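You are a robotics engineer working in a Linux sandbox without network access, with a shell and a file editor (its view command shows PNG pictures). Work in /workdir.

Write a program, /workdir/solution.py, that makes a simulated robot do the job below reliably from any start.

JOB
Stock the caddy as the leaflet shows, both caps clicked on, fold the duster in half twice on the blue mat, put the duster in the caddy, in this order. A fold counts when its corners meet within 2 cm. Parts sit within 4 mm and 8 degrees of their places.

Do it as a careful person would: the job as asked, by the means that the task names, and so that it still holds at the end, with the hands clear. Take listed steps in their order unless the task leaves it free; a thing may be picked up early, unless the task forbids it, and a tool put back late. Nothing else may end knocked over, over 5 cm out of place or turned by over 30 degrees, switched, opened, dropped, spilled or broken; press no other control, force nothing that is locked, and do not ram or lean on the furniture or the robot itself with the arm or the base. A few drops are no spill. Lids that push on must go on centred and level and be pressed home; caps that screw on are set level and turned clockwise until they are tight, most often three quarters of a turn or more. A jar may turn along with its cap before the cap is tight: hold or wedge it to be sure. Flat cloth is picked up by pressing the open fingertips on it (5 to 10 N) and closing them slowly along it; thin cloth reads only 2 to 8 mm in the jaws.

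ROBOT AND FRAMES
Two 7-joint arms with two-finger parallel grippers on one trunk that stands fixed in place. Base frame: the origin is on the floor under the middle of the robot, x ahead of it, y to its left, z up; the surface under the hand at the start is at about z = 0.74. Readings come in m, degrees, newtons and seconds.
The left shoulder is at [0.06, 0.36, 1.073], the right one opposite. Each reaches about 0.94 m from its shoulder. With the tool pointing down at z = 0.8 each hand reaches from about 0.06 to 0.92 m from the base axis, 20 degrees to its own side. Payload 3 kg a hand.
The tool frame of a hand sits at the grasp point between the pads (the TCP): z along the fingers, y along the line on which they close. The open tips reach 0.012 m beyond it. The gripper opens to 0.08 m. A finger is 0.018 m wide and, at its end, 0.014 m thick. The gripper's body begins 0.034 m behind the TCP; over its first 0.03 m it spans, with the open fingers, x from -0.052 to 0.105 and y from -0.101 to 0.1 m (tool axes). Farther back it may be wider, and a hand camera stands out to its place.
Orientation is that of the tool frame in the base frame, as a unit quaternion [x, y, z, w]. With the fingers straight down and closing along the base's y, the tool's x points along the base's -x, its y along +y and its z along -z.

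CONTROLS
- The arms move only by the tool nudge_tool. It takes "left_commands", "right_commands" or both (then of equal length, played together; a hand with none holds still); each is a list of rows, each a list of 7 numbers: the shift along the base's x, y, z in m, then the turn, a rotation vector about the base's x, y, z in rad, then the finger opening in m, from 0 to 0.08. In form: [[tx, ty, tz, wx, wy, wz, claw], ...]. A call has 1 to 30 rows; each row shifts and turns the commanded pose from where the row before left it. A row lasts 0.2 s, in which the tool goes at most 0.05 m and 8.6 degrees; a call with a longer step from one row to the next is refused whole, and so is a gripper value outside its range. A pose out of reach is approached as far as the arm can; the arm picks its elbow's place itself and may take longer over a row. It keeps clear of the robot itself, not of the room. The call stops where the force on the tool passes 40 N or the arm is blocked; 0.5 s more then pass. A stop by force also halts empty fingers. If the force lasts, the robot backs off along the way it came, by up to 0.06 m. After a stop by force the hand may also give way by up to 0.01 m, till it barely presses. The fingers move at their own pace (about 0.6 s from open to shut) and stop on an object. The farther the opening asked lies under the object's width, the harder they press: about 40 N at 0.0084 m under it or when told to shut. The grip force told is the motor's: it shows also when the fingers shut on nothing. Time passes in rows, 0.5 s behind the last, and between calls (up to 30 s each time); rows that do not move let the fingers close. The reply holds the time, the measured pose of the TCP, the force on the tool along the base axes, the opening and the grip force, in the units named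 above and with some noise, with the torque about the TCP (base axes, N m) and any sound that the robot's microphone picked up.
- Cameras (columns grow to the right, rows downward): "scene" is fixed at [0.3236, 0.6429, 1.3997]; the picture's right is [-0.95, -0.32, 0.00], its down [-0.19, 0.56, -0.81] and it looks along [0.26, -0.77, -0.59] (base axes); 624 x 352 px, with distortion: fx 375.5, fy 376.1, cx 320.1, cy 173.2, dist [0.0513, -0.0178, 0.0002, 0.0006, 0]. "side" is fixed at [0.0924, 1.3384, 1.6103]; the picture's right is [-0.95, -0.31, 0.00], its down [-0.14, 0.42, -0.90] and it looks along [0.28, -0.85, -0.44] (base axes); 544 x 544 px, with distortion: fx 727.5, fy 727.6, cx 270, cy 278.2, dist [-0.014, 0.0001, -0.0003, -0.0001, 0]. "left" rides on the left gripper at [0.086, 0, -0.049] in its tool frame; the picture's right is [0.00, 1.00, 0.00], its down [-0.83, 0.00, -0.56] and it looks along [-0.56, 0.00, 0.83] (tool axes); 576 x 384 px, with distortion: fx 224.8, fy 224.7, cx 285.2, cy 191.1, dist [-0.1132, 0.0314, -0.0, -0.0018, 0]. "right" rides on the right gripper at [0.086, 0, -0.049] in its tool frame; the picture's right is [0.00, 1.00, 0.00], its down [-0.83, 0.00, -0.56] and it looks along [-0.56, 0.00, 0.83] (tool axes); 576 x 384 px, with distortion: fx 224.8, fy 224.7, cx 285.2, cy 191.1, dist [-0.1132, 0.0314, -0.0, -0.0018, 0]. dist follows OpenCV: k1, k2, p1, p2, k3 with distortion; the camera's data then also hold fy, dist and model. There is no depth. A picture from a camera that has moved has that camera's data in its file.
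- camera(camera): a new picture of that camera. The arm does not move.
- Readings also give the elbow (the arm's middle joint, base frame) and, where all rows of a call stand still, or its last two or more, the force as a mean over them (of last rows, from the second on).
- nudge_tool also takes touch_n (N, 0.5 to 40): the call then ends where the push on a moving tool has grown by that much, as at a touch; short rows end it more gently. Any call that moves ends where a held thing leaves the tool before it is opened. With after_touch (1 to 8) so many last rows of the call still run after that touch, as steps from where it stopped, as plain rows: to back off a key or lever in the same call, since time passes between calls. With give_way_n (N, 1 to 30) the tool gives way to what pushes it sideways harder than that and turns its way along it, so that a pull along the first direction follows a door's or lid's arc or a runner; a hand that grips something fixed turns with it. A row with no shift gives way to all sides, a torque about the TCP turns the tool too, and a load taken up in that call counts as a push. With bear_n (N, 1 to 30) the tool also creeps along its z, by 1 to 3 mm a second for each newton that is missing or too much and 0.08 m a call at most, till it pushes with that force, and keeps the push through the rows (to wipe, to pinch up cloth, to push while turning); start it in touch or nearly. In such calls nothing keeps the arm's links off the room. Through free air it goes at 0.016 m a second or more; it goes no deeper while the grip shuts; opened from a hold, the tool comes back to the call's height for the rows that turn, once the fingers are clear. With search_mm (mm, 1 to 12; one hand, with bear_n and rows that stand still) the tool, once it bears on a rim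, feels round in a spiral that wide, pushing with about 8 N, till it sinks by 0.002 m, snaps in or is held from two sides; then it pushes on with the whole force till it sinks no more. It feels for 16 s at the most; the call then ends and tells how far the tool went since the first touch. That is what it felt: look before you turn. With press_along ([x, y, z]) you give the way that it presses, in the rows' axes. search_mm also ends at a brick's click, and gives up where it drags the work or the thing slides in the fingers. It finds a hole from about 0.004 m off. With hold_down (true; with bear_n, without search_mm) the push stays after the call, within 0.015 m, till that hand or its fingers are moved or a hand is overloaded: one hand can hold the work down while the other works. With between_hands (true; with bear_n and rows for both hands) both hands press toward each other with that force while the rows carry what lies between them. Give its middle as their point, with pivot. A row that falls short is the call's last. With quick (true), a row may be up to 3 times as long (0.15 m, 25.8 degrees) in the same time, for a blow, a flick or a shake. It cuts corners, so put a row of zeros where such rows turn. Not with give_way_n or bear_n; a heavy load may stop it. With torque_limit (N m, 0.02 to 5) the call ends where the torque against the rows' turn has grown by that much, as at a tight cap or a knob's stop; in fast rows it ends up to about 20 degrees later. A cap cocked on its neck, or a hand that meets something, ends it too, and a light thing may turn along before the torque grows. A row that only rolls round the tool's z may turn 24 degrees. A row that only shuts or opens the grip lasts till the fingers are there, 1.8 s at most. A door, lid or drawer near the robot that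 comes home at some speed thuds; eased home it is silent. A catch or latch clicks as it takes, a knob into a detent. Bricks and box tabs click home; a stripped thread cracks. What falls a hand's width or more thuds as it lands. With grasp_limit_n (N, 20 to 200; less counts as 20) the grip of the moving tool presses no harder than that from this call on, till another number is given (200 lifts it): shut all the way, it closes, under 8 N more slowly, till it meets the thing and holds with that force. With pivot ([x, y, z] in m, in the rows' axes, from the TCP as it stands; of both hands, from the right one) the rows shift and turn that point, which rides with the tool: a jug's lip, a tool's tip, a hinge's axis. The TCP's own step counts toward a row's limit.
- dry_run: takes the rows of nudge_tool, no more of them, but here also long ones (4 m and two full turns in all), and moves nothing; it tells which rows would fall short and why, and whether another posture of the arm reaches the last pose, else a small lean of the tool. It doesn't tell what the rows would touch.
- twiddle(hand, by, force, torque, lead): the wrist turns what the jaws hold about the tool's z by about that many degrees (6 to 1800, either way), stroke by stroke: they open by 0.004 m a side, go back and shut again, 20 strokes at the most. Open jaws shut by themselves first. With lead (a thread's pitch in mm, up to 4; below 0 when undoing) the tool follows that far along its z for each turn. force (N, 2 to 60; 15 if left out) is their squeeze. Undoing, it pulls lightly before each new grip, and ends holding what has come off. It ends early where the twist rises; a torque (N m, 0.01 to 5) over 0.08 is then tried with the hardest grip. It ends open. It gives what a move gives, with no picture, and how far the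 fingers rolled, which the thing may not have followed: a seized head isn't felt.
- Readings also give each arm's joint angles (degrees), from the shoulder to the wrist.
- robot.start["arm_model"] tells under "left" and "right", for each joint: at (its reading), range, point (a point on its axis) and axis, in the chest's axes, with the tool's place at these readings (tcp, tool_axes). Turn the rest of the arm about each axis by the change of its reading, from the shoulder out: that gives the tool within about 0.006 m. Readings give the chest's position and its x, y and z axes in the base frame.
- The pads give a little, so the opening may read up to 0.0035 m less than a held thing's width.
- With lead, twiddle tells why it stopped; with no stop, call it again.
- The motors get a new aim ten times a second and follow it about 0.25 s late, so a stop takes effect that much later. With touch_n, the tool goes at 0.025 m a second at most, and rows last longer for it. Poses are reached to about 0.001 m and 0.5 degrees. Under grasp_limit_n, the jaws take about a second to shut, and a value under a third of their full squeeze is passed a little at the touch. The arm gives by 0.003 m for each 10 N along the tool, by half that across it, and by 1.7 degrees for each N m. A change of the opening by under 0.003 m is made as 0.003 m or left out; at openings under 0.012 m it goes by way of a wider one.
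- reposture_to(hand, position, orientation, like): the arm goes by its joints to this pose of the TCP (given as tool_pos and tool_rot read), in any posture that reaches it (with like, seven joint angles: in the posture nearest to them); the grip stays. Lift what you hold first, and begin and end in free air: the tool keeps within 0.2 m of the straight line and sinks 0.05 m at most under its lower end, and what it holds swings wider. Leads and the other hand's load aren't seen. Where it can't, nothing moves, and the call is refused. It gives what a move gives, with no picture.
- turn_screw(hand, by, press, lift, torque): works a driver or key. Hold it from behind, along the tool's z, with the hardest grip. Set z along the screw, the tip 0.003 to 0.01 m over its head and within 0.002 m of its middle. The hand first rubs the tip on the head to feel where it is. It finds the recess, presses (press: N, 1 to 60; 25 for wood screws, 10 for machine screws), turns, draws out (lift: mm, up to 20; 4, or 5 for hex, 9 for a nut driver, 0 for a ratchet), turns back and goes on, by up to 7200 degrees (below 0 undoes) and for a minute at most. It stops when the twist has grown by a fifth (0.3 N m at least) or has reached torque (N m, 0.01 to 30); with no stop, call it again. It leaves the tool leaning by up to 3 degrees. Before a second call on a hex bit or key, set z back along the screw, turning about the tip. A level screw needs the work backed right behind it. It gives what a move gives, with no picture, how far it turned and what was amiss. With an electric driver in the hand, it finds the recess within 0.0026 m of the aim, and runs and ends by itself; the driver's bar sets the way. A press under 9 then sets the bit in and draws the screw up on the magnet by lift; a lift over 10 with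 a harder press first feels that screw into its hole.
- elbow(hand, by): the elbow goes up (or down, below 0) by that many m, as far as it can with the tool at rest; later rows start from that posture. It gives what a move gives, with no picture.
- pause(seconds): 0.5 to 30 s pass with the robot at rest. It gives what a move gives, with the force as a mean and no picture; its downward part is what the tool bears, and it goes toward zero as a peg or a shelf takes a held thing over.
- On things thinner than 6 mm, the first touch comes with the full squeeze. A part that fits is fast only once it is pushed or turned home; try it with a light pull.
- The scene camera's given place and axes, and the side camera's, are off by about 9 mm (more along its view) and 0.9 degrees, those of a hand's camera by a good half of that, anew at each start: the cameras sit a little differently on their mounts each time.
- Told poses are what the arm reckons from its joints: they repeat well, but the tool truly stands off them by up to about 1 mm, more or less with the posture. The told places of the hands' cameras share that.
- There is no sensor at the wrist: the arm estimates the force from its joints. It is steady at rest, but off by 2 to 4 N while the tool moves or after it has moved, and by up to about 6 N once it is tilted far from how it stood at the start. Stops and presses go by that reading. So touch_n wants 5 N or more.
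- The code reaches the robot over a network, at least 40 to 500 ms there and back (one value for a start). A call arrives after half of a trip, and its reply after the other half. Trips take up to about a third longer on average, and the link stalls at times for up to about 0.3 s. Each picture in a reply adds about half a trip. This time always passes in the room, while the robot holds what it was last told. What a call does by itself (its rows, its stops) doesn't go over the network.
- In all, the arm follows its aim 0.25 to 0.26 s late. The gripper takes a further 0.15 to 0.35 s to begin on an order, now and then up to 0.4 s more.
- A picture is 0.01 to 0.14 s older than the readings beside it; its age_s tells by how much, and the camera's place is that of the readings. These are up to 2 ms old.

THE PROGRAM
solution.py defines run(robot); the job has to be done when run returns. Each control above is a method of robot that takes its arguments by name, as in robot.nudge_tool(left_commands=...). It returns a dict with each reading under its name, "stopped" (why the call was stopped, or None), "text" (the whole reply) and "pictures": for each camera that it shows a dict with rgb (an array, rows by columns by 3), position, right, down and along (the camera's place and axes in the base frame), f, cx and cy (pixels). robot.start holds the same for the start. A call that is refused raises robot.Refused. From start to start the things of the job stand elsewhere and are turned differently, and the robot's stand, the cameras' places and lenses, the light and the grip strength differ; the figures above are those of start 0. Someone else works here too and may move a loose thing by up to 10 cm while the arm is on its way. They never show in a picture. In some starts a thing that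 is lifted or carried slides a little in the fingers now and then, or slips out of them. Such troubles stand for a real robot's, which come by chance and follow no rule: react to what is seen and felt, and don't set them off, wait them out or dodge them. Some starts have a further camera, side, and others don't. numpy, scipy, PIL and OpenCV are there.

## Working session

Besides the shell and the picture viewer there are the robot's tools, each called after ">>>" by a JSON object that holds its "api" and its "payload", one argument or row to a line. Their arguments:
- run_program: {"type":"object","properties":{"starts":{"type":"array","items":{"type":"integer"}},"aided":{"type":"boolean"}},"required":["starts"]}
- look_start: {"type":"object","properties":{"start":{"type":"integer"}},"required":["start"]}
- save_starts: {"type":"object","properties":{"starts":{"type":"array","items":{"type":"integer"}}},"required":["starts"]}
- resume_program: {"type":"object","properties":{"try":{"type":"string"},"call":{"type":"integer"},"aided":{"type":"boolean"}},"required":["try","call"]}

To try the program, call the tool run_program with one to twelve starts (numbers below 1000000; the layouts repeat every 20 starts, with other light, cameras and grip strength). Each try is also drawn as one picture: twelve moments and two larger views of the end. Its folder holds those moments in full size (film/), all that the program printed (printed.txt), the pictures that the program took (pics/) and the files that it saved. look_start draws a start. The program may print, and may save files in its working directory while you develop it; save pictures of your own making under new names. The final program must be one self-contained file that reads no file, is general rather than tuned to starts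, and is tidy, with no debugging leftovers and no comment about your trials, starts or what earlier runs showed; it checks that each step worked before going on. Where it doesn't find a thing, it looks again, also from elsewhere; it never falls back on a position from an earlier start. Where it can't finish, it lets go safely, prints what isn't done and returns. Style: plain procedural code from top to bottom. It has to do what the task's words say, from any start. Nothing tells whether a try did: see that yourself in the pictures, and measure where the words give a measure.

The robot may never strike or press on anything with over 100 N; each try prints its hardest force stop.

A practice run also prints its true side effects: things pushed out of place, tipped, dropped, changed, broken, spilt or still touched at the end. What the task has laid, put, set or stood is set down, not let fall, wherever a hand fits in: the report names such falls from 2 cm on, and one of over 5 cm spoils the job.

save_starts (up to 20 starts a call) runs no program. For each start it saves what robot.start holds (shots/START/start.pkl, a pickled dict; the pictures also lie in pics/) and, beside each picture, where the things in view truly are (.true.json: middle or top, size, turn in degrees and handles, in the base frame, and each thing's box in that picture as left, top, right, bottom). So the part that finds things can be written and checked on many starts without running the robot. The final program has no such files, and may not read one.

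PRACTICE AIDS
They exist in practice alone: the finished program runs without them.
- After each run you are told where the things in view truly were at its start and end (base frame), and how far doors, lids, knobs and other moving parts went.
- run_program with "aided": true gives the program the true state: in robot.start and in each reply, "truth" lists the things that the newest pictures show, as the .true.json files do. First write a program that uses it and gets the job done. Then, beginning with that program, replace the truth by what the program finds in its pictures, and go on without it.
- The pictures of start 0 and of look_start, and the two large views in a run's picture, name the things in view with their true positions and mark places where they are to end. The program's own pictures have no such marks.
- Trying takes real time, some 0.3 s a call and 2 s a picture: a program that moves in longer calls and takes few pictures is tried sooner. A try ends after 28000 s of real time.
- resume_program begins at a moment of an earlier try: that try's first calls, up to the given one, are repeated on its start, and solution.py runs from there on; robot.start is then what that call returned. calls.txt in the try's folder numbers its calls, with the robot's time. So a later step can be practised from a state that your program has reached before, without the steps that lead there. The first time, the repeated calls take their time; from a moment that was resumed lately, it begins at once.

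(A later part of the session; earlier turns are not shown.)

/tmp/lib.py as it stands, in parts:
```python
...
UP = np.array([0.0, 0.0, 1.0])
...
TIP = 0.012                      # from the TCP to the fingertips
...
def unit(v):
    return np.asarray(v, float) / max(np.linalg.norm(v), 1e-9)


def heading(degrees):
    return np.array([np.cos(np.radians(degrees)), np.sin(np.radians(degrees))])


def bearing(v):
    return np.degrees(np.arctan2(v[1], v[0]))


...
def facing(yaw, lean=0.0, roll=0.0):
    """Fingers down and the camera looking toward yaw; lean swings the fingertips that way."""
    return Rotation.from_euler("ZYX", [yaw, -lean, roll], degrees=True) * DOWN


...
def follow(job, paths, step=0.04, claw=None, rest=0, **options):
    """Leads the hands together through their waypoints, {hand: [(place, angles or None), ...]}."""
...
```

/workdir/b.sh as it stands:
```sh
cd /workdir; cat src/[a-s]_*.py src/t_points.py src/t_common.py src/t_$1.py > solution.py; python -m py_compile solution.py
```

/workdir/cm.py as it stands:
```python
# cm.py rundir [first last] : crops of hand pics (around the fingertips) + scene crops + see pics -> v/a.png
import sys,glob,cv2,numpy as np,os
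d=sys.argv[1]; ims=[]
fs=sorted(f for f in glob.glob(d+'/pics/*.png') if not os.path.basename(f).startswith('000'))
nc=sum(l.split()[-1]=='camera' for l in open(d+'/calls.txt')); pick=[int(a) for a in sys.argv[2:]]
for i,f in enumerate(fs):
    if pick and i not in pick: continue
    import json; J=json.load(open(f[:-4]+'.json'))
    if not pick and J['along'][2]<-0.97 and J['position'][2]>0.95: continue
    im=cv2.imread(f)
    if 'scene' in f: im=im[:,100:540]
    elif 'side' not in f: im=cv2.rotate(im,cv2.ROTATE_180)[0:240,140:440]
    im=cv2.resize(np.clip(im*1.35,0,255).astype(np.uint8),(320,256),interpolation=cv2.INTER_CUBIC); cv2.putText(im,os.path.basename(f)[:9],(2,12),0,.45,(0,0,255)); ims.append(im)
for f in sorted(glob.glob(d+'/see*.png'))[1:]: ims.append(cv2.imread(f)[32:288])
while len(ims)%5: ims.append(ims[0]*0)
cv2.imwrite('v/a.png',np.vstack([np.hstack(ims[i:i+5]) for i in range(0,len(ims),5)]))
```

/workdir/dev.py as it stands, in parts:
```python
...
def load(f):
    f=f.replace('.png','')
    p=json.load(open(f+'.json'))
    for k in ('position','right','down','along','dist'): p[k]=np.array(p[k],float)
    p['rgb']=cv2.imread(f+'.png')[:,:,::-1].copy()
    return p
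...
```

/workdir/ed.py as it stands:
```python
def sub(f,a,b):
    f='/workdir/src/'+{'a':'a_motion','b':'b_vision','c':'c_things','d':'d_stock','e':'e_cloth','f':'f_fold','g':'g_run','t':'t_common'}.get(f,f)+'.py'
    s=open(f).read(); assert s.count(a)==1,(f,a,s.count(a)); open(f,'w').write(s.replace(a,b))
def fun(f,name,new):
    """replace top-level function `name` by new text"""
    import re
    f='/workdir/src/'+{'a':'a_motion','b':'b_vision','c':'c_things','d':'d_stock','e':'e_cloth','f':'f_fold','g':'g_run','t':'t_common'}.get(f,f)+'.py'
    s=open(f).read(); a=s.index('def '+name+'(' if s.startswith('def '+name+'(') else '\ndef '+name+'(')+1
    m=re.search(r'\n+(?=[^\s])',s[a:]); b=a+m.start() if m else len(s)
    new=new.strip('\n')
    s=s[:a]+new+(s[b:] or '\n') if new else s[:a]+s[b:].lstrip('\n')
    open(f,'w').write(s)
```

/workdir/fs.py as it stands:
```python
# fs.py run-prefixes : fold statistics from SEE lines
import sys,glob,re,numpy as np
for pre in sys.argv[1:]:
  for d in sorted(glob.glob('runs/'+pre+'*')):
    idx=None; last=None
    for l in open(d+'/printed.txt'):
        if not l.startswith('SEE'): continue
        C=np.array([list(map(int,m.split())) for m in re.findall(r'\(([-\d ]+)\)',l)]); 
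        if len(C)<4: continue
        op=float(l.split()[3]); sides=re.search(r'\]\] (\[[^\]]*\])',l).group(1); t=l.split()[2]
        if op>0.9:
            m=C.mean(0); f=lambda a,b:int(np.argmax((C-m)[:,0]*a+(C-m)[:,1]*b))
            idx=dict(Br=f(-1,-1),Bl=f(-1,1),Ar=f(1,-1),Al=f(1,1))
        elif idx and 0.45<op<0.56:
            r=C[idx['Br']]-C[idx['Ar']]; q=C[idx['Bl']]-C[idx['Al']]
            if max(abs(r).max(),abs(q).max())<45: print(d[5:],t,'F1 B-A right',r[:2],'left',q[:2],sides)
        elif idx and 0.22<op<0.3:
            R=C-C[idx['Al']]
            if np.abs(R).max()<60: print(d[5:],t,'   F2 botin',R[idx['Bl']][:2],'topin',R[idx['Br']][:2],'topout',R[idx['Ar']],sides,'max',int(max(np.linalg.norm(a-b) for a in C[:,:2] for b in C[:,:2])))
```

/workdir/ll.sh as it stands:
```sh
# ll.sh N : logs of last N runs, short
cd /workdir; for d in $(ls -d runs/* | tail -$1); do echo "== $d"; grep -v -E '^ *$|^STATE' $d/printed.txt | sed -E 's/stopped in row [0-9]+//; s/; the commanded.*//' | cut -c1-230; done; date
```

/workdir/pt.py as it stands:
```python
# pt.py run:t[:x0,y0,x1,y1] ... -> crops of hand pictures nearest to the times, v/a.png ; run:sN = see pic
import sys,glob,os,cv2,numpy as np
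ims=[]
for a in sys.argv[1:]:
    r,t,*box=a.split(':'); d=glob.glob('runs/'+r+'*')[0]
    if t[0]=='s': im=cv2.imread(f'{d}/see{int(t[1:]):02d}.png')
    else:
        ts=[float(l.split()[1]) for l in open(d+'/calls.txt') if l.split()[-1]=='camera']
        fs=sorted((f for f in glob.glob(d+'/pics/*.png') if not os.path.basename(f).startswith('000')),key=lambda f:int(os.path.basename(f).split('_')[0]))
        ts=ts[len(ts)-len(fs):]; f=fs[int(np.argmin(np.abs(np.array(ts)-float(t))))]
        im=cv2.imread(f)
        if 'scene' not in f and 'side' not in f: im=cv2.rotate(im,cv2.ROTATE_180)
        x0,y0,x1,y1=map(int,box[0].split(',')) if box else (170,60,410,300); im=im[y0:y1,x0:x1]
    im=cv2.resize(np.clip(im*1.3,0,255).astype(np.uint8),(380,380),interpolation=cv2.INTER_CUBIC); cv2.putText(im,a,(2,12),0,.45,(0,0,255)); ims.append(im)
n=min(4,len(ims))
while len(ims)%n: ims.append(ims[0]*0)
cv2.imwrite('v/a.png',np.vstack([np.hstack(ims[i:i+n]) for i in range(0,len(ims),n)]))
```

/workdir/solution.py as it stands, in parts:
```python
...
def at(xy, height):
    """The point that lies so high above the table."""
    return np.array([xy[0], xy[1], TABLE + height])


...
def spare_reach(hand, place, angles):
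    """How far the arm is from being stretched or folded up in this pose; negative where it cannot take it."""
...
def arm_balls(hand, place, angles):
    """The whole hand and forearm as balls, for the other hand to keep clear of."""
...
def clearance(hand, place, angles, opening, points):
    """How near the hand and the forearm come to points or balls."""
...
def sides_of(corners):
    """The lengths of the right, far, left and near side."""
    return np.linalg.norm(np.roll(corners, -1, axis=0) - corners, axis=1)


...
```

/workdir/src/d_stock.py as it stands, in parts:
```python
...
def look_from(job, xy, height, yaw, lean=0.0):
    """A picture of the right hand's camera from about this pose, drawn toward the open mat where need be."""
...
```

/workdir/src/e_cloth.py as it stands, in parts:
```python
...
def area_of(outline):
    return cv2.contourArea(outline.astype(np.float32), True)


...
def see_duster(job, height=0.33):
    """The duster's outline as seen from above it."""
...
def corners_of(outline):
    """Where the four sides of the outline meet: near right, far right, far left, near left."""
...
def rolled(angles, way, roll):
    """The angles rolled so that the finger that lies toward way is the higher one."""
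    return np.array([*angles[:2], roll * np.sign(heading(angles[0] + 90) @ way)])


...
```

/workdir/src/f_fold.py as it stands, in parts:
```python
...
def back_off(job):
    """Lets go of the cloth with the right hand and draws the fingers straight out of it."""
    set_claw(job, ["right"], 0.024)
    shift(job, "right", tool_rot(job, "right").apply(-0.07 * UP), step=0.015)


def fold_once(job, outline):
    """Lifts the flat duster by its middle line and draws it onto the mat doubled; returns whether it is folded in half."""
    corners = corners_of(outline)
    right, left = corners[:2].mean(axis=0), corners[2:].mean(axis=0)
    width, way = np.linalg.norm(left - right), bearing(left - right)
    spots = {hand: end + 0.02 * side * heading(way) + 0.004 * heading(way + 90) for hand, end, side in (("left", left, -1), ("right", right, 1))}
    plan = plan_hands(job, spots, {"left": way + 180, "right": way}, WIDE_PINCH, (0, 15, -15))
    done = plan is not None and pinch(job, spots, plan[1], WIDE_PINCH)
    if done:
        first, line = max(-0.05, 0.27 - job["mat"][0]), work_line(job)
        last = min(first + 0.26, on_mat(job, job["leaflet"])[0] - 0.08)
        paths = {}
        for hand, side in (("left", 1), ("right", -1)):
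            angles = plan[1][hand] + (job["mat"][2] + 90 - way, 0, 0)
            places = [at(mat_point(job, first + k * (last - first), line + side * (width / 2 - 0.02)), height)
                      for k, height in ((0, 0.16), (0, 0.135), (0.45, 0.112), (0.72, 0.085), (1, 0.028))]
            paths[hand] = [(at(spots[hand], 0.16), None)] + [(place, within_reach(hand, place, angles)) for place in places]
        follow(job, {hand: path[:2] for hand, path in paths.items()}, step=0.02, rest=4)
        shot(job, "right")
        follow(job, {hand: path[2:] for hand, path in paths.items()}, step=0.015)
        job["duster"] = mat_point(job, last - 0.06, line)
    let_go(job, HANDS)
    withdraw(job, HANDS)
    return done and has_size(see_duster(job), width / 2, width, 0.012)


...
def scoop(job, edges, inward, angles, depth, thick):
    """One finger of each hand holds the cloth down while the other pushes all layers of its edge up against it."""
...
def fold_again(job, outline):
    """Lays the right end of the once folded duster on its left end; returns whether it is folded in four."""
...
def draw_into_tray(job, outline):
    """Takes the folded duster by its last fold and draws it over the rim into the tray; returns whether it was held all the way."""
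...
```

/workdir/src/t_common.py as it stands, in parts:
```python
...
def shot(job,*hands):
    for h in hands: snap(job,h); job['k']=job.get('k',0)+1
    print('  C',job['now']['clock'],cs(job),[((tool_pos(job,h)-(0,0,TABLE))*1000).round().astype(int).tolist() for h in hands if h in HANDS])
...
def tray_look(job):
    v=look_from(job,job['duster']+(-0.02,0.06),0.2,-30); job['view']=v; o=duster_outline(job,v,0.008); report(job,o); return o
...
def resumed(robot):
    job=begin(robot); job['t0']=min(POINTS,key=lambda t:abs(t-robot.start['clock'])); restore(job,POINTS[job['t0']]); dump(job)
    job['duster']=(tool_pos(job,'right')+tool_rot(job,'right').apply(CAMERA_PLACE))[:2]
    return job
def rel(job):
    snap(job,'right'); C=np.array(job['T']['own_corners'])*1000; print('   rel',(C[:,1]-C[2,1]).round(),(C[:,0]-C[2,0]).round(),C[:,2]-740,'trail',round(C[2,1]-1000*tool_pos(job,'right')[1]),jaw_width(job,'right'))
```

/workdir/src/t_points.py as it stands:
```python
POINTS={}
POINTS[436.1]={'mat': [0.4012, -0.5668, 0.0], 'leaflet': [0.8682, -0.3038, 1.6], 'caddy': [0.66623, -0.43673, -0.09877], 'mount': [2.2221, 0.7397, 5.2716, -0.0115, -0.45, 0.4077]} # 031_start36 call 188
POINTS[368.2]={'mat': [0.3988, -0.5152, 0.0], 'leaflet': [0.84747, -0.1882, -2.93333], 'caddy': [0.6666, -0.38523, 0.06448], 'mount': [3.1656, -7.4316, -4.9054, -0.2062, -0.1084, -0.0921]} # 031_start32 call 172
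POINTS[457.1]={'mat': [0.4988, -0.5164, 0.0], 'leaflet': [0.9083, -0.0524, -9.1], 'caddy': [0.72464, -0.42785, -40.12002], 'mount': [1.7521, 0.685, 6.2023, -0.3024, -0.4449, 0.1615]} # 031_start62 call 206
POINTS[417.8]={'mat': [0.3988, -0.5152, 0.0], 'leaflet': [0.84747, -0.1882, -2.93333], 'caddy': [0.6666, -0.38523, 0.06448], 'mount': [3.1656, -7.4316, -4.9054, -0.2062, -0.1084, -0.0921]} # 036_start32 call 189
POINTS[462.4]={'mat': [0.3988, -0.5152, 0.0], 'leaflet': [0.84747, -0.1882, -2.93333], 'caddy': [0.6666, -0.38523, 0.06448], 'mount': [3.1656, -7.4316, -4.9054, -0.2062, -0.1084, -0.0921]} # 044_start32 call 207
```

View /workdir/v/a.png

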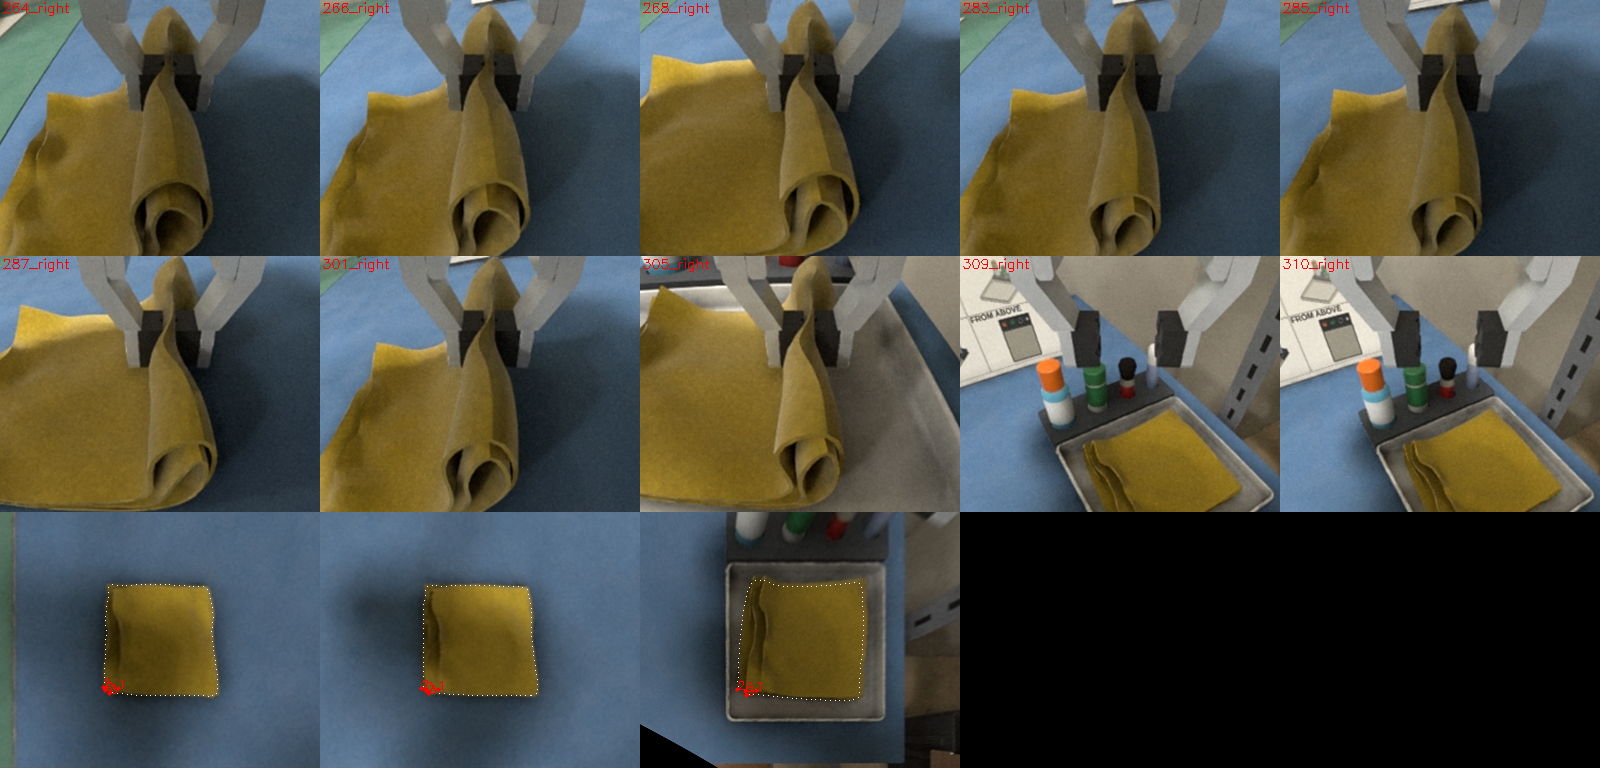

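```bash
cd /workdir && cat > t9.py <<'E'
from solution import *
for y in (-0.14,-0.085,0.02,0.14):
  for x0 in (0.33,0.51,0.6):
    out=[]
    for near,far in (('right','left'),('left','right')):
      for ln,lf in ((10,10),(20,10),(30,0),(30,10),(20,20),(40,0)):
        P={near:at((x0,y),0.012),far:at((x0+0.1,y),0.012)}
        A={near:np.array([0,ln,0.]),far:np.array([180. if far=='right' else -180,lf,0])}
        g=clearance('right',P['right'],A['right'],0.04,arm_balls('left',P['left'],A['left']))
        out.append('%4d/%3d'%(1000*g,1000*min(spare_reach(h,P[h],A[h]) for h in P)))
      out.append('|')
    print(y,x0,*out)
E
python t9.py
```

```text
-0.14 0.33  -41/ 26   -7/ 16  -10/ 11   24/ 11   29/ 16   17/ 10 |  -48/148  -13/148  -21/120   19/148   27/180    8/120 |
-0.14 0.51  -49/ 13  -21/ 13  -19/ 39   10/ 13   -3/-14    9/ 39 |  -59/129  -28/144  -16/156   13/156   -1/121   12/163 |
-0.14 0.6  -50/-55  -37/-55  -30/-28  -11/-55  -15/-86   -6/-28 |  -76/ 69  -48/ 72  -33/100   -6/ 72  -22/ 36    9/105 |
-0.085 0.33  -44/ 61  -10/ 50  -13/ 44   22/ 44   27/ 50   14/ 43 |  -50/176  -14/176  -21/150   18/176   25/183    8/150 |
-0.085 0.51  -50/ 47  -26/ 47  -21/ 75    9/ 47   -4/ 18    8/ 75 |  -61/135  -31/135  -19/165   10/135   -4/101    9/165 |
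-0.085 0.6  -56/-24  -47/-24  -36/  4  -19/-24  -23/-56   -1/  4 |  -79/ 53  -52/ 53  -37/ 85  -10/ 53  -27/ 19    4/ 85 |
0.02 0.33  -49/139  -13/129  -19/123   19/123   25/129    9/121 |  -48/108  -12/ 97  -17/ 91   20/ 91   26/ 97   11/ 89 |
0.02 0.51  -58/105  -31/105  -21/134    8/105   -5/ 73    8/134 |  -55/ 84  -30/ 84  -21/113    8/ 84   -5/ 53    8/113 |
0.02 0.6  -76/ 27  -54/ 27  -39/ 58  -14/ 27  -31/ -6    1/ 58 |  -71/  8  -53/  8  -39/ 38  -15/  8  -31/-24    0/ 38 |
0.14 0.33  -48/148  -13/148  -21/120   19/148   27/180    8/120 |  -41/ 26   -7/ 16  -10/ 11   24/ 11   29/ 16   17/ 10 |
0.14 0.51  -59/129  -28/144  -16/156   13/156   -1/121   12/163 |  -49/ 13  -21/ 13  -19/ 39   10/ 13   -3/-14    9/ 39 |
0.14 0.6  -76/ 69  -48/ 72  -33/100   -6/ 72  -22/ 36    9/105 |  -50/-55  -37/-55  -30/-28  -11/-55  -15/-86   -6/-28 |
```

```bash
cd /workdir && cat > src/t_x.py <<'E'

D=0.03; IN=0.028; TW=12
def run(robot):
    job = resumed(robot)
    c=corners_of(see_duster(job)); way=unit(c[2:].mean(0)-c[:2].mean(0)); yaw=bearing(way)-90; f=heading(yaw)
    edges={'right':c[0]+IN*f}; goals={'right':c[3]+IN*f}
    A={'right':np.array([yaw,0,0])}; h='right'
    scoop(job,edges,way,A,D,0.0028); shot(job,'right')
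    path=[]
    start,goal=edges[h]+D*way,goals[h]-(D-0.007)*way
    for k, height, roll,tw in ((0.25, 0.078, 0,1), (0.55, 0.11, -8,1), (0.82, 0.074, -18,1), (1, 0.021, -25,0.3)):
        a=rolled(A[h]+(tw*TW,0,0),way,roll); path.append((at(start+k*(goal-start),height)-facing(*a).apply(TIP*UP),a))
    follow(job,{h:path[:2]},step=0.02); shot(job,'right')
    follow(job,{h:path[2:]},step=0.02); shot(job,'right')
    back_off(job); job['duster']=c[2:].mean(0)-0.07*way
    c=corners_of(see_duster(job))
    for yaw,lean in ((-45,0),(-90,0),(0,0)):
        look_from(job,c[3]+0.03*heading(yaw),0.07,yaw,lean)
    draw_into_tray(job,job['outline'])
    tray_look(job); rel(job)
    print(' '*2500)
E
sh b.sh x
```

```text
(no output)
```

>>> {"api": "resume_program", "payload": {
  "try": "036_start32",
  "call": 189,
  "aided": true
}}

```text
start 32: the program ran to its end; ended at 514 s after 44 calls; force stops 0; side effects: none; picture: runs/049_start32/film.png
truly, at the start (base frame, m): screen spray middle [0.782, -0.19, 0.788], turned 114.0 degrees; swab tube middle [0.744, -0.261, 0.775], turned 0.0 degrees; dusting brush middle [0.618, -0.209, 0.777], turned -145.0 degrees; key cleaner middle [0.692, -0.209, 0.78], turned -97.0 degrees; spray cap middle [0.57, -0.254, 0.753], turned 174.0 degrees; tube cap middle [0.556, -0.19, 0.748], turned 156.0 degrees; duster middle [0.58, -0.037, 0.766], its own corners [[0.546, -0.063, 0.741], [0.614, -0.098, 0.741], [0.587, -0.128, 0.741], [0.601, 0.038, 0.741]], 16% lying open; blue mat top [0.747, -0.158, 0.74], turned -90.0 degrees; caddy top [0.542, -0.386, 0.744], turned -90.0 degrees; caddy middle [0.574, -0.386, 0.752], turned -90.0 degrees; postal box lid flap middle [0.602, 0.3, 0.741], turned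 to 0.0 degrees (shut 90.0, open 0.0); keyboard middle [0.29, -0.708, 1.044], turned 180.0 degrees; postal box left lid wing middle [0.714, 0.394, 0.741], turned to 0.0 degrees (shut 90.0, open 0.0); postal box lid middle [0.602, 0.397, 0.741], turned to 0.0 degrees (shut 90.0, open 0.0)
truly, at the end (base frame, m): screen spray middle [0.667, -0.32, 0.792], turned 112.0 degrees; swab tube middle [0.667, -0.37, 0.779], turned 61.0 degrees; dusting brush middle [0.666, -0.415, 0.781], turned -15.0 degrees; key cleaner middle [0.666, -0.457, 0.784], turned -67.0 degrees; spray cap middle [0.667, -0.32, 0.831], turned -177.0 degrees; tube cap middle [0.667, -0.37, 0.815], turned -17.0 degrees; duster middle [0.54, -0.384, 0.749], its own corners [[0.481, -0.314, 0.751], [0.475, -0.33, 0.752], [0.485, -0.309, 0.747], [0.477, -0.318, 0.75]], 26% lying open; blue mat top [0.747, -0.158, 0.74], turned -90.0 degrees; caddy top [0.542, -0.386, 0.744], turned -90.0 degrees; caddy middle [0.574, -0.386, 0.752], turned -90.0 degrees; postal box right lid wing middle [0.49, 0.394, 0.741], turned to 0.0 degrees (shut 90.0, open 0.0); postal box right back ear middle [0.48, 0.5, 0.741], turned to 0.0 degrees (shut 90.0, open 0.0); postal box lid middle [0.602, 0.397, 0.741], turned to 0.0 degrees (shut 90.0, open 0.0); postal box back wall middle [0.602, 0.499, 0.741], turned to -0.0 degrees (shut 90.0, open 0.0); postal box right side middle [0.48, 0.607, 0.741], turned to 0.0 degrees (shut 90.0, open 0.0); postal box lid flap middle [0.602, 0.3, 0.741], turned to 0.0 degrees (shut 90.0, open 0.0)
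truly, parts that move: postal box lid flap turns from 90 (shut) to 0 (open) degrees: 0 at the start, 0 to 0 on the way, 0 at the end; postal box left lid wing turns from 90 (shut) to 0 (open) degrees: 0 at the start, 0 to 0 on the way, 0 at the end; postal box lid turns from 90 (shut) to 0 (open) degrees: 0 at the start, 0 to 0 on the way, 0 at the end; postal box right lid wing turns from 90 (shut) to 0 (open) degrees: 0 at the start, 0 to 0 on the way, 0 at the end; postal box right back ear turns from 90 (shut) to 0 (open) degrees: 0 at the start, 0 to 0 on the way, 0 at the end; postal box back wall turns from 90 (shut) to 0 (open) degrees: -0 at the start, -0 to -0 on the way, -0 at the end; postal box right side turns from 90 (shut) to 0 (open) degrees: 0 at the start, 0 to 0 on the way, 0 at the end; postal box left back ear turns from 90 (shut) to 0 (open) degrees: 0 at the start, 0 to 0 on the way, 0 at the end
```

```bash
cd /workdir && sh ll.sh 1 | grep -v -E 'entry|True'; python cm.py runs/049*
```

```text
== runs/049_start32
SEE 1 419.2 0.5 0.756 (493 -111 16) (496 -109 12) (500 163 7) (498 159 15) Q [[489 -115] [626 -118] [626 160] [490 162]] [137. 278. 135. 278.] [3, 4]
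  scooped [0.0029]
  C 442.6 (495 -93 64) (498 -89 53) (501 163 8) (497 157 14) [[517, -88, 52]]
  C 444.9 (497 33 134) (500 34 122) (501 163 8) (497 157 14) [[518, 39, 122]]
  C 447.1 (496 145 44) (499 143 34) (500 164 5) (497 158 13) [[518, 145, 33]]
SEE 2 466.9 0.26 0.781 (494 165 23) (498 145 25) (500 164 5) (496 158 12) Q [[486 26] [625 24] [626 159] [488 162]] [139. 135. 138. 135.] [20, 6, 19, 7, 13, 7]
  scooped [0.0046]
  C 507.6 (481 -314 11) (475 -330 13) (485 -309 7) (477 -318 11) [[542, -434, 30]]
SEE 3 513.6 0.26 0.771 (481 -314 11) (475 -330 12) (485 -309 7) (477 -318 10) Q [[472 -460] [613 -461] [619 -316] [472 -307]] [141. 146. 148. 152.] [17, 6, 23, 5, 12, 12]
   rel [ -5. -21.   0.  -9.] [ -4. -10.   0.  -8.] [11. 12.  7. 10.] trail 17 0.0235
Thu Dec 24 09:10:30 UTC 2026
```

View /workdir/v/a.png

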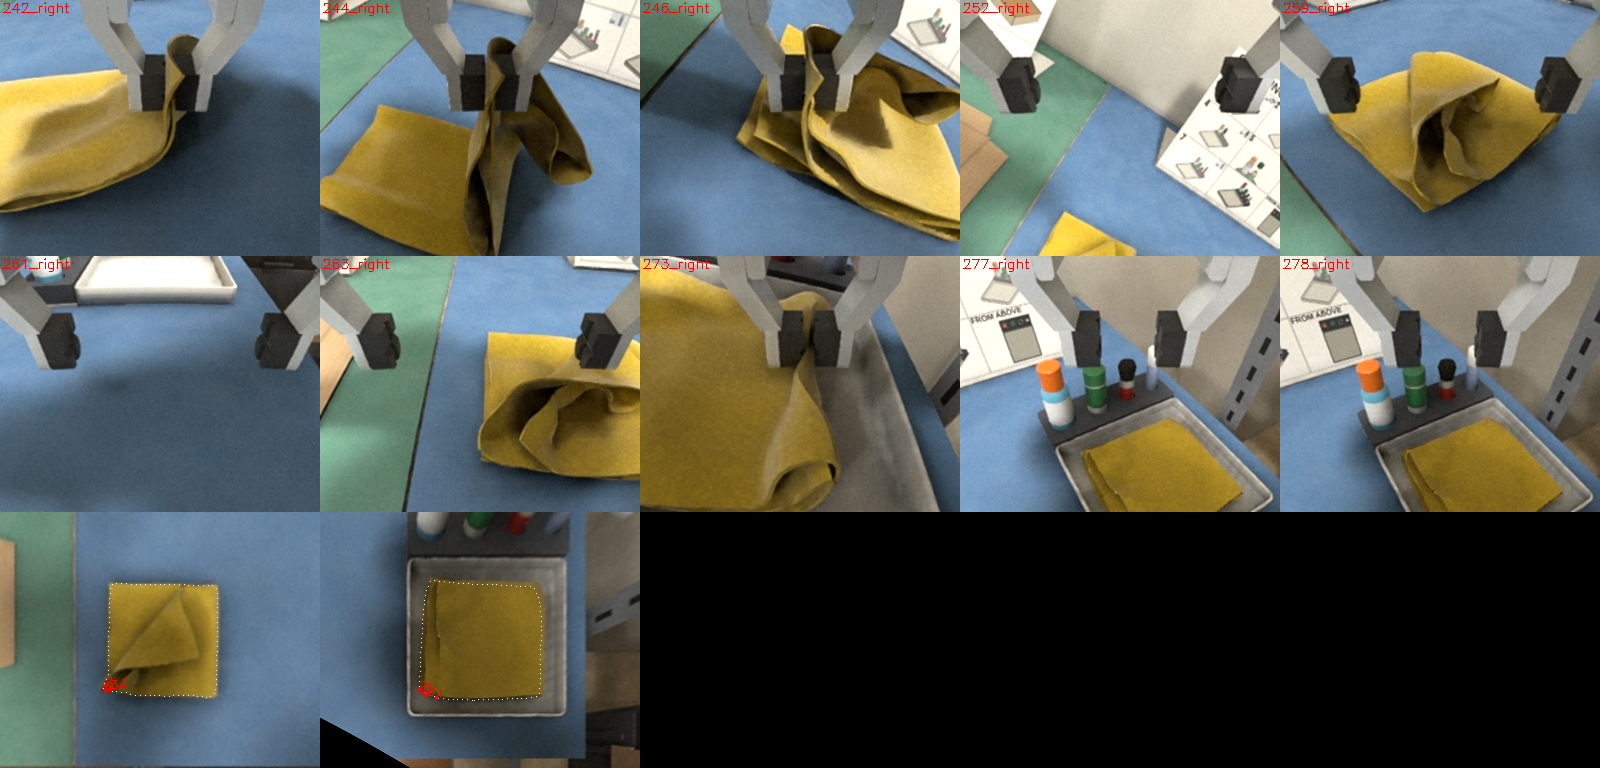

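```bash
cd /workdir
python - <<'E'
from ed import *
sub('f','0.004 * heading(way + 90) for hand','(0.004 - 0.0035 * side) * heading(way + 90)\n             for hand')
E
cat > src/t_x.py <<'E'

def run(robot):
    job = resumed(robot)
    o=see_duster(job)
    if area_of(o)>0.05: print(fold_once(job,o))
    if area_of(job['outline'])>0.028: print(fold_again(job,job['outline']))
    print(draw_into_tray(job,job['outline']))
    tray_look(job)
    print(' '*2500)
E
sh b.sh x
```

```text
(no output)
```

>>> {"api": "resume_program", "payload": {
  "try": "031_start32",
  "call": 172,
  "aided": true
}}

```text
start 32: the program ran to its end; ended at 501 s after 50 calls; force stops 0; side effects: none; picture: runs/050_start32/film.png
truly, at the start (base frame, m): screen spray middle [0.782, -0.19, 0.788], turned 114.0 degrees; swab tube middle [0.744, -0.261, 0.775], turned 0.0 degrees; dusting brush middle [0.618, -0.209, 0.777], turned -145.0 degrees; key cleaner middle [0.692, -0.209, 0.78], turned -97.0 degrees; spray cap middle [0.57, -0.254, 0.753], turned 174.0 degrees; tube cap middle [0.556, -0.19, 0.748], turned 156.0 degrees; duster middle [0.58, -0.037, 0.766], its own corners [[0.546, -0.063, 0.741], [0.614, -0.098, 0.741], [0.587, -0.128, 0.741], [0.601, 0.038, 0.741]], 16% lying open; blue mat top [0.747, -0.158, 0.74], turned -90.0 degrees; caddy top [0.542, -0.386, 0.744], turned -90.0 degrees; caddy middle [0.574, -0.386, 0.752], turned -90.0 degrees; postal box lid flap middle [0.602, 0.3, 0.741], turned to 0.0 degrees (shut 90.0, open 0.0); keyboard middle [0.29, -0.708, 1.044], turned 180.0 degrees; postal box left lid wing middle [0.714, 0.394, 0.741], turned to 0.0 degrees (shut 90.0, open 0.0); postal box lid middle [0.602, 0.397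, 0.741], turned to 0.0 degrees (shut 90.0, open 0.0)
truly, at the end (base frame, m): screen spray middle [0.667, -0.32, 0.792], turned 112.0 degrees; swab tube middle [0.667, -0.37, 0.779], turned 61.0 degrees; dusting brush middle [0.666, -0.415, 0.781], turned -15.0 degrees; key cleaner middle [0.666, -0.457, 0.784], turned -67.0 degrees; spray cap middle [0.667, -0.32, 0.831], turned -177.0 degrees; tube cap middle [0.667, -0.37, 0.815], turned -17.0 degrees; duster middle [0.547, -0.385, 0.749], its own corners [[0.494, -0.309, 0.748], [0.491, -0.326, 0.754], [0.487, -0.315, 0.747], [0.485, -0.318, 0.751]], 26% lying open; blue mat top [0.747, -0.158, 0.74], turned -90.0 degrees; caddy top [0.542, -0.386, 0.744], turned -90.0 degrees; caddy middle [0.574, -0.386, 0.752], turned -90.0 degrees; postal box right lid wing middle [0.49, 0.394, 0.741], turned to 0.0 degrees (shut 90.0, open 0.0); postal box right back ear middle [0.48, 0.5, 0.741], turned to 0.0 degrees (shut 90.0, open 0.0); postal box lid middle [0.602, 0.397, 0.741], turned to 0.0 degrees (shut 90.0, open 0.0); postal box back wall middle [0.602, 0.499, 0.741], turned to -0.0 degrees (shut 90.0, open 0.0); postal box right side middle [0.48, 0.607, 0.741], turned to 0.0 degrees (shut 90.0, open 0.0); postal box lid flap middle [0.602, 0.3, 0.741], turned to 0.0 degrees (shut 90.0, open 0.0)
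truly, parts that move: postal box lid flap turns from 90 (shut) to 0 (open) degrees: 0 at the start, 0 to 0 on the way, 0 at the end; postal box left lid wing turns from 90 (shut) to 0 (open) degrees: 0 at the start, 0 to 0 on the way, 0 at the end; postal box lid turns from 90 (shut) to 0 (open) degrees: 0 at the start, 0 to 0 on the way, 0 at the end; postal box right lid wing turns from 90 (shut) to 0 (open) degrees: 0 at the start, 0 to 0 on the way, 0 at the end; postal box right back ear turns from 90 (shut) to 0 (open) degrees: 0 at the start, 0 to 0 on the way, 0 at the end; postal box back wall turns from 90 (shut) to 0 (open) degrees: -0 at the start, -0 to -0 on the way, -0 at the end; postal box right side turns from 90 (shut) to 0 (open) degrees: 0 at the start, 0 to 0 on the way, 0 at the end; postal box left back ear turns from 90 (shut) to 0 (open) degrees: 0 at the start, 0 to 0 on the way, 0 at the end
```

>>> {"api": "resume_program", "payload": {
  "try": "031_start36",
  "call": 188,
  "aided": true
}}

```text
start 36: the program ran to its end; ended at 555 s after 43 calls; force stops 0; side effects: none; picture: runs/051_start36/film.png
truly, at the start (base frame, m): screen spray middle [0.513, -0.295, 0.788], turned -2.0 degrees; swab tube middle [0.77, -0.458, 0.775], turned 111.0 degrees; dusting brush middle [0.805, -0.362, 0.777], turned 169.0 degrees; key cleaner middle [0.81, -0.315, 0.78], turned -90.0 degrees; spray cap middle [0.63, -0.261, 0.753], turned -147.0 degrees; tube cap middle [0.67, -0.211, 0.748], turned 10.0 degrees; duster middle [0.572, -0.108, 0.765], its own corners [[0.529, -0.119, 0.741], [0.587, -0.197, 0.741], [0.541, -0.183, 0.743], [0.59, -0.017, 0.742]], 17% lying open; blue mat top [0.747, -0.207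, 0.74], turned -90.0 degrees; caddy top [0.542, -0.436, 0.744], turned -90.0 degrees; keyboard middle [0.29, -0.758, 1.044], turned -180.0 degrees; caddy middle [0.574, -0.436, 0.752], turned -90.0 degrees; postal box lid flap middle [0.602, 0.25, 0.741], turned to 0.0 degrees (shut 90.0, open 0.0)
truly, at the end (base frame, m): screen spray middle [0.667, -0.369, 0.792], turned -11.0 degrees; swab tube middle [0.667, -0.42, 0.779], turned 106.0 degrees; dusting brush middle [0.666, -0.466, 0.781], turned -156.0 degrees; key cleaner middle [0.666, -0.507, 0.784], turned -55.0 degrees; spray cap middle [0.667, -0.369, 0.831], turned -150.0 degrees; tube cap middle [0.667, -0.42, 0.815], turned -8.0 degrees; duster middle [0.565, 0.05, 0.746], its own corners [[0.513, 0.124, 0.744], [0.503, 0.116, 0.751], [0.52, 0.114, 0.758], [0.5, 0.11, 0.743]], 26% lying open; blue mat top [0.747, -0.207, 0.74], turned -90.0 degrees; caddy top [0.542, -0.435, 0.744], turned -90.0 degrees; postal box lid flap middle [0.602, 0.25, 0.741], turned to 0.0 degrees (shut 90.0, open 0.0); postal box right lid wing middle [0.49, 0.344, 0.741], turned to 0.0 degrees (shut 90.0, open 0.0); postal box right back ear middle [0.48, 0.45, 0.741], turned to 0.0 degrees (shut 90.0, open 0.0); postal box lid middle [0.602, 0.347, 0.741], turned to 0.0 degrees (shut 90.0, open 0.0); postal box back wall middle [0.602, 0.449, 0.741], turned to -0.0 degrees (shut 90.0, open 0.0); postal box right side middle [0.48, 0.557, 0.741], turned to 0.0 degrees (shut 90.0, open 0.0); postal box left lid wing middle [0.714, 0.344, 0.741], turned to 0.0 degrees (shut 90.0, open 0.0)
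truly, parts that move: postal box lid flap turns from 90 (shut) to 0 (open) degrees: 0 at the start, 0 to 0 on the way, 0 at the end; postal box right lid wing turns from 90 (shut) to 0 (open) degrees: 0 at the start, 0 to 0 on the way, 0 at the end; postal box right back ear turns from 90 (shut) to 0 (open) degrees: 0 at the start, 0 to 0 on the way, 0 at the end; postal box lid turns from 90 (shut) to 0 (open) degrees: 0 at the start, 0 to 0 on the way, 0 at the end; postal box back wall turns from 90 (shut) to 0 (open) degrees: -0 at the start, -0 to -0 on the way, -0 at the end; postal box right side turns from 90 (shut) to 0 (open) degrees: 0 at the start, 0 to 0 on the way, 0 at the end; postal box left lid wing turns from 90 (shut) to 0 (open) degrees: 0 at the start, 0 to 0 on the way, 0 at the end; postal box left back ear turns from 90 (shut) to 0 (open) degrees: 0 at the start, 0 to 0 on the way, 0 at the end
```

```bash
cd /workdir && python fs.py 050 051; grep -h -E 'STOP|False|scooped|pinched' runs/05[01]*/printed.txt | cut -c1-100; python pt.py 050:s1 050:s2 050:s3 050:s4 051:s1 051:s2 051:s3 051:s4
```

```text
050_start32 417.0 F1 B-A right [-4  0] left [ 3 -3] [136. 276. 138. 276.]
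050_start32 462.4    F2 botin [ 2 -3] topin [12  9] topout [ 7 -5  6] [140. 140. 135. 139.] max 15
050_start32 500.6    F2 botin [-2 -3] topin [7 6] topout [  4 -11   7] [140. 135. 140. 153.] max 17
051_start36 488.5 F1 B-A right [-3 15] left [15 15] [138. 273. 133. 288.]
051_start36 523.5    F2 botin [13 14] topin [3 6] topout [23  5 16] [142. 137. 134. 142.] max 23
051_start36 554.5    F2 botin [13 14] topin [3 6] topout [20  4 15] [138. 133. 135. 141.] max 20
  pinched 394.5 [0.0024, 0.0026]
  scooped [0.0045]
  scooped [0.0086]
  pinched 464.6 [0.0023, 0.0025]
False
  scooped [0.0042]
  scooped [0.0]
False
```

View /workdir/v/a.png

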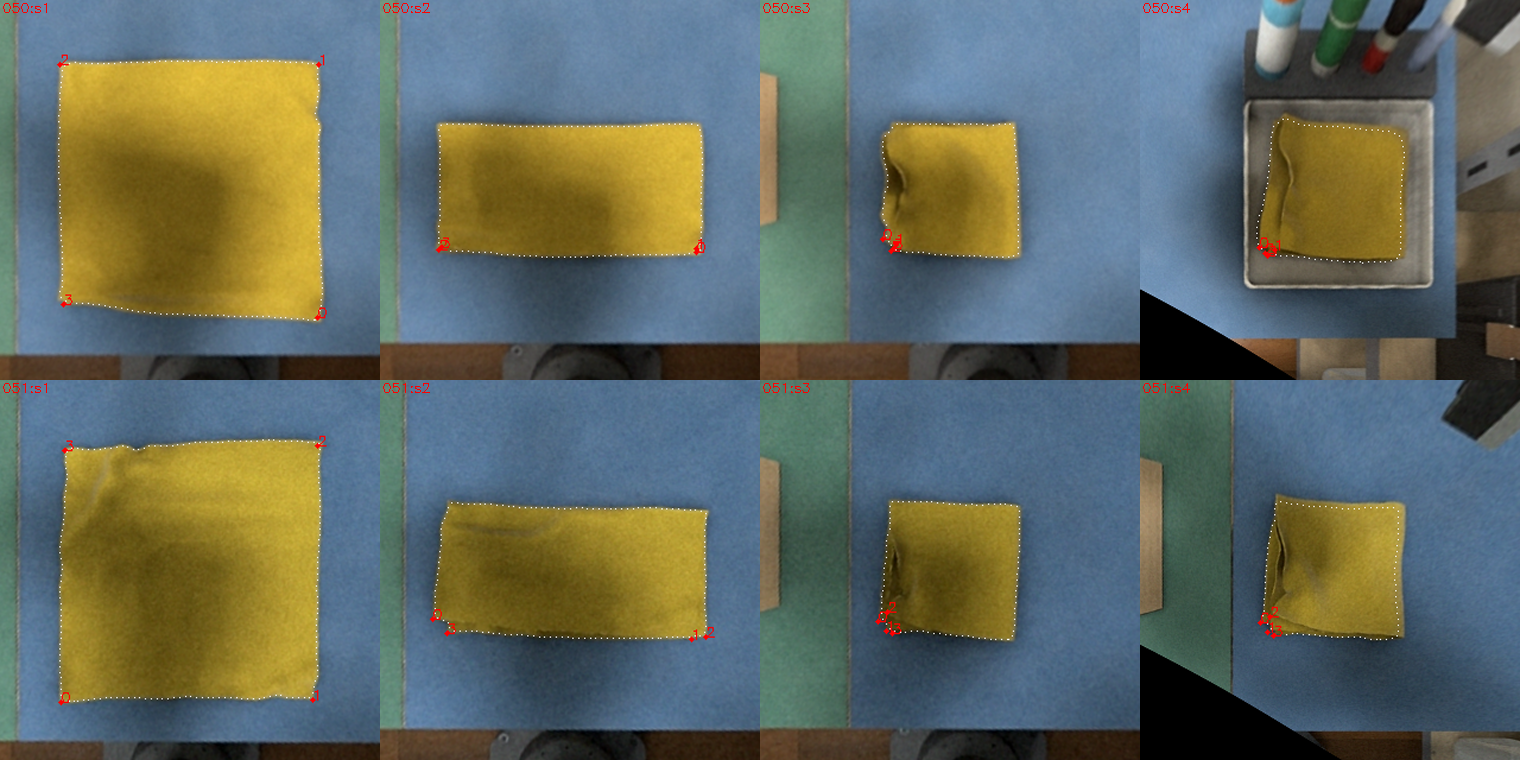

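```bash
cd /workdir && cat > t9.py <<'E'
import glob,re
from solution import *
for d in sorted(sum((glob.glob('runs/'+p+'*') for p in ('030','031','035','036','050','051')),[])):
    prev=None
    for f in sorted(glob.glob(d+'/see*.npz')):
        z=np.load(f); o,C=z['outline'],z['corners']
        if len(C)<4: continue
        a=area_of(o)
        if prev is not None and 0.033<a<0.042:
            Q=corners_of(prev[0]); P=prev[1]; m=P.mean(0); g=lambda a,b:int(np.argmax((P-m)[:,0]*a+(P-m)[:,1]*b))
            r=(C[g(-1,-1)]-C[g(1,-1)])*1000; l=(C[g(-1,1)]-C[g(1,1)])*1000
            mid=bearing(Q[2:].mean(0)-Q[:2].mean(0))+(1.73 if d[5:7]=='05' else 0); sd=bearing(Q[1]+Q[2]-Q[0]-Q[3])+90
            print(d[5:],'pred s %.0f'%(272*np.radians(mid-sd)),'obs',r[1].round(),l[1].round(),'dx',r[0].round(),l[0].round(),(sides_of(Q)*1000).round(),'far/near tilt',np.round([bearing(Q[2]-Q[1])-sd,bearing(Q[3]-Q[0])-sd],1))
        prev=(o,C) if a>0.066 else None
E
python t9.py
```

```text
030_start65 pred s 1 obs -4.0 -9.0 dx -8.0 -4.0 [268. 275. 272. 269.] far/near tilt [-0.1  0.7]
031_start21 pred s 2 obs 0.0 1.0 dx -32.0 -32.0 [246. 270. 242. 273.] far/near tilt [0.7 0. ]
031_start21 pred s -1 obs -2.0 0.0 dx -9.0 -7.0 [273. 267. 270. 276.] far/near tilt [ 0.2 -0.4]
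031_start21 pred s 5 obs 13.0 2.0 dx -4.0 -4.0 [274. 268. 265. 269.] far/near tilt [2.1 0.2]
031_start32 pred s -10 obs -3.0 -13.0 dx -3.0 -22.0 [273. 273. 259. 273.] far/near tilt [-0.6 -3.6]
031_start32 pred s 13 obs 3.0 0.0 dx 13.0 -7.0 [273. 268. 273. 265.] far/near tilt [2.7 2.7]
031_start36 pred s 14 obs 6.0 10.0 dx -29.0 -11.0 [274. 269. 260. 271.] far/near tilt [4.4 1.5]
031_start36 pred s -4 obs 0.0 -4.0 dx 2.0 -7.0 [275. 273. 266. 270.] far/near tilt [ 0.  -1.8]
031_start37 pred s 3 obs 2.0 -3.0 dx -5.0 -6.0 [265. 268. 272. 273.] far/near tilt [-0.1  1.4]
031_start37 pred s 4 obs 6.0 5.0 dx -1.0 -18.0 [270. 271. 269. 271.] far/near tilt [0.9 0.7]
031_start62 pred s -8 obs -3.0 -4.0 dx -9.0 -7.0 [271. 273. 273. 273.] far/near tilt [-1.9 -1.6]
031_start62 pred s -3 obs -16.0 -5.0 dx -19.0 -9.0 [269. 269. 275. 273.] far/near tilt [-1.1 -0. ]
035_start36 pred s 15 obs 7.0 5.0 dx -7.0 -7.0 [274. 269. 261. 271.] far/near tilt [4.5 1.7]
036_start32 pred s -11 obs -2.0 -4.0 dx -3.0 -2.0 [274. 272. 258. 274.] far/near tilt [-0.6 -3.8]
050_start32 pred s -3 obs 0.0 -3.0 dx -4.0 3.0 [274. 273. 258. 273.] far/near tilt [-0.7 -3.9]
051_start36 pred s 22 obs 15.0 15.0 dx -3.0 15.0 [274. 269. 260. 270.] far/near tilt [4.4 1.6]
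```

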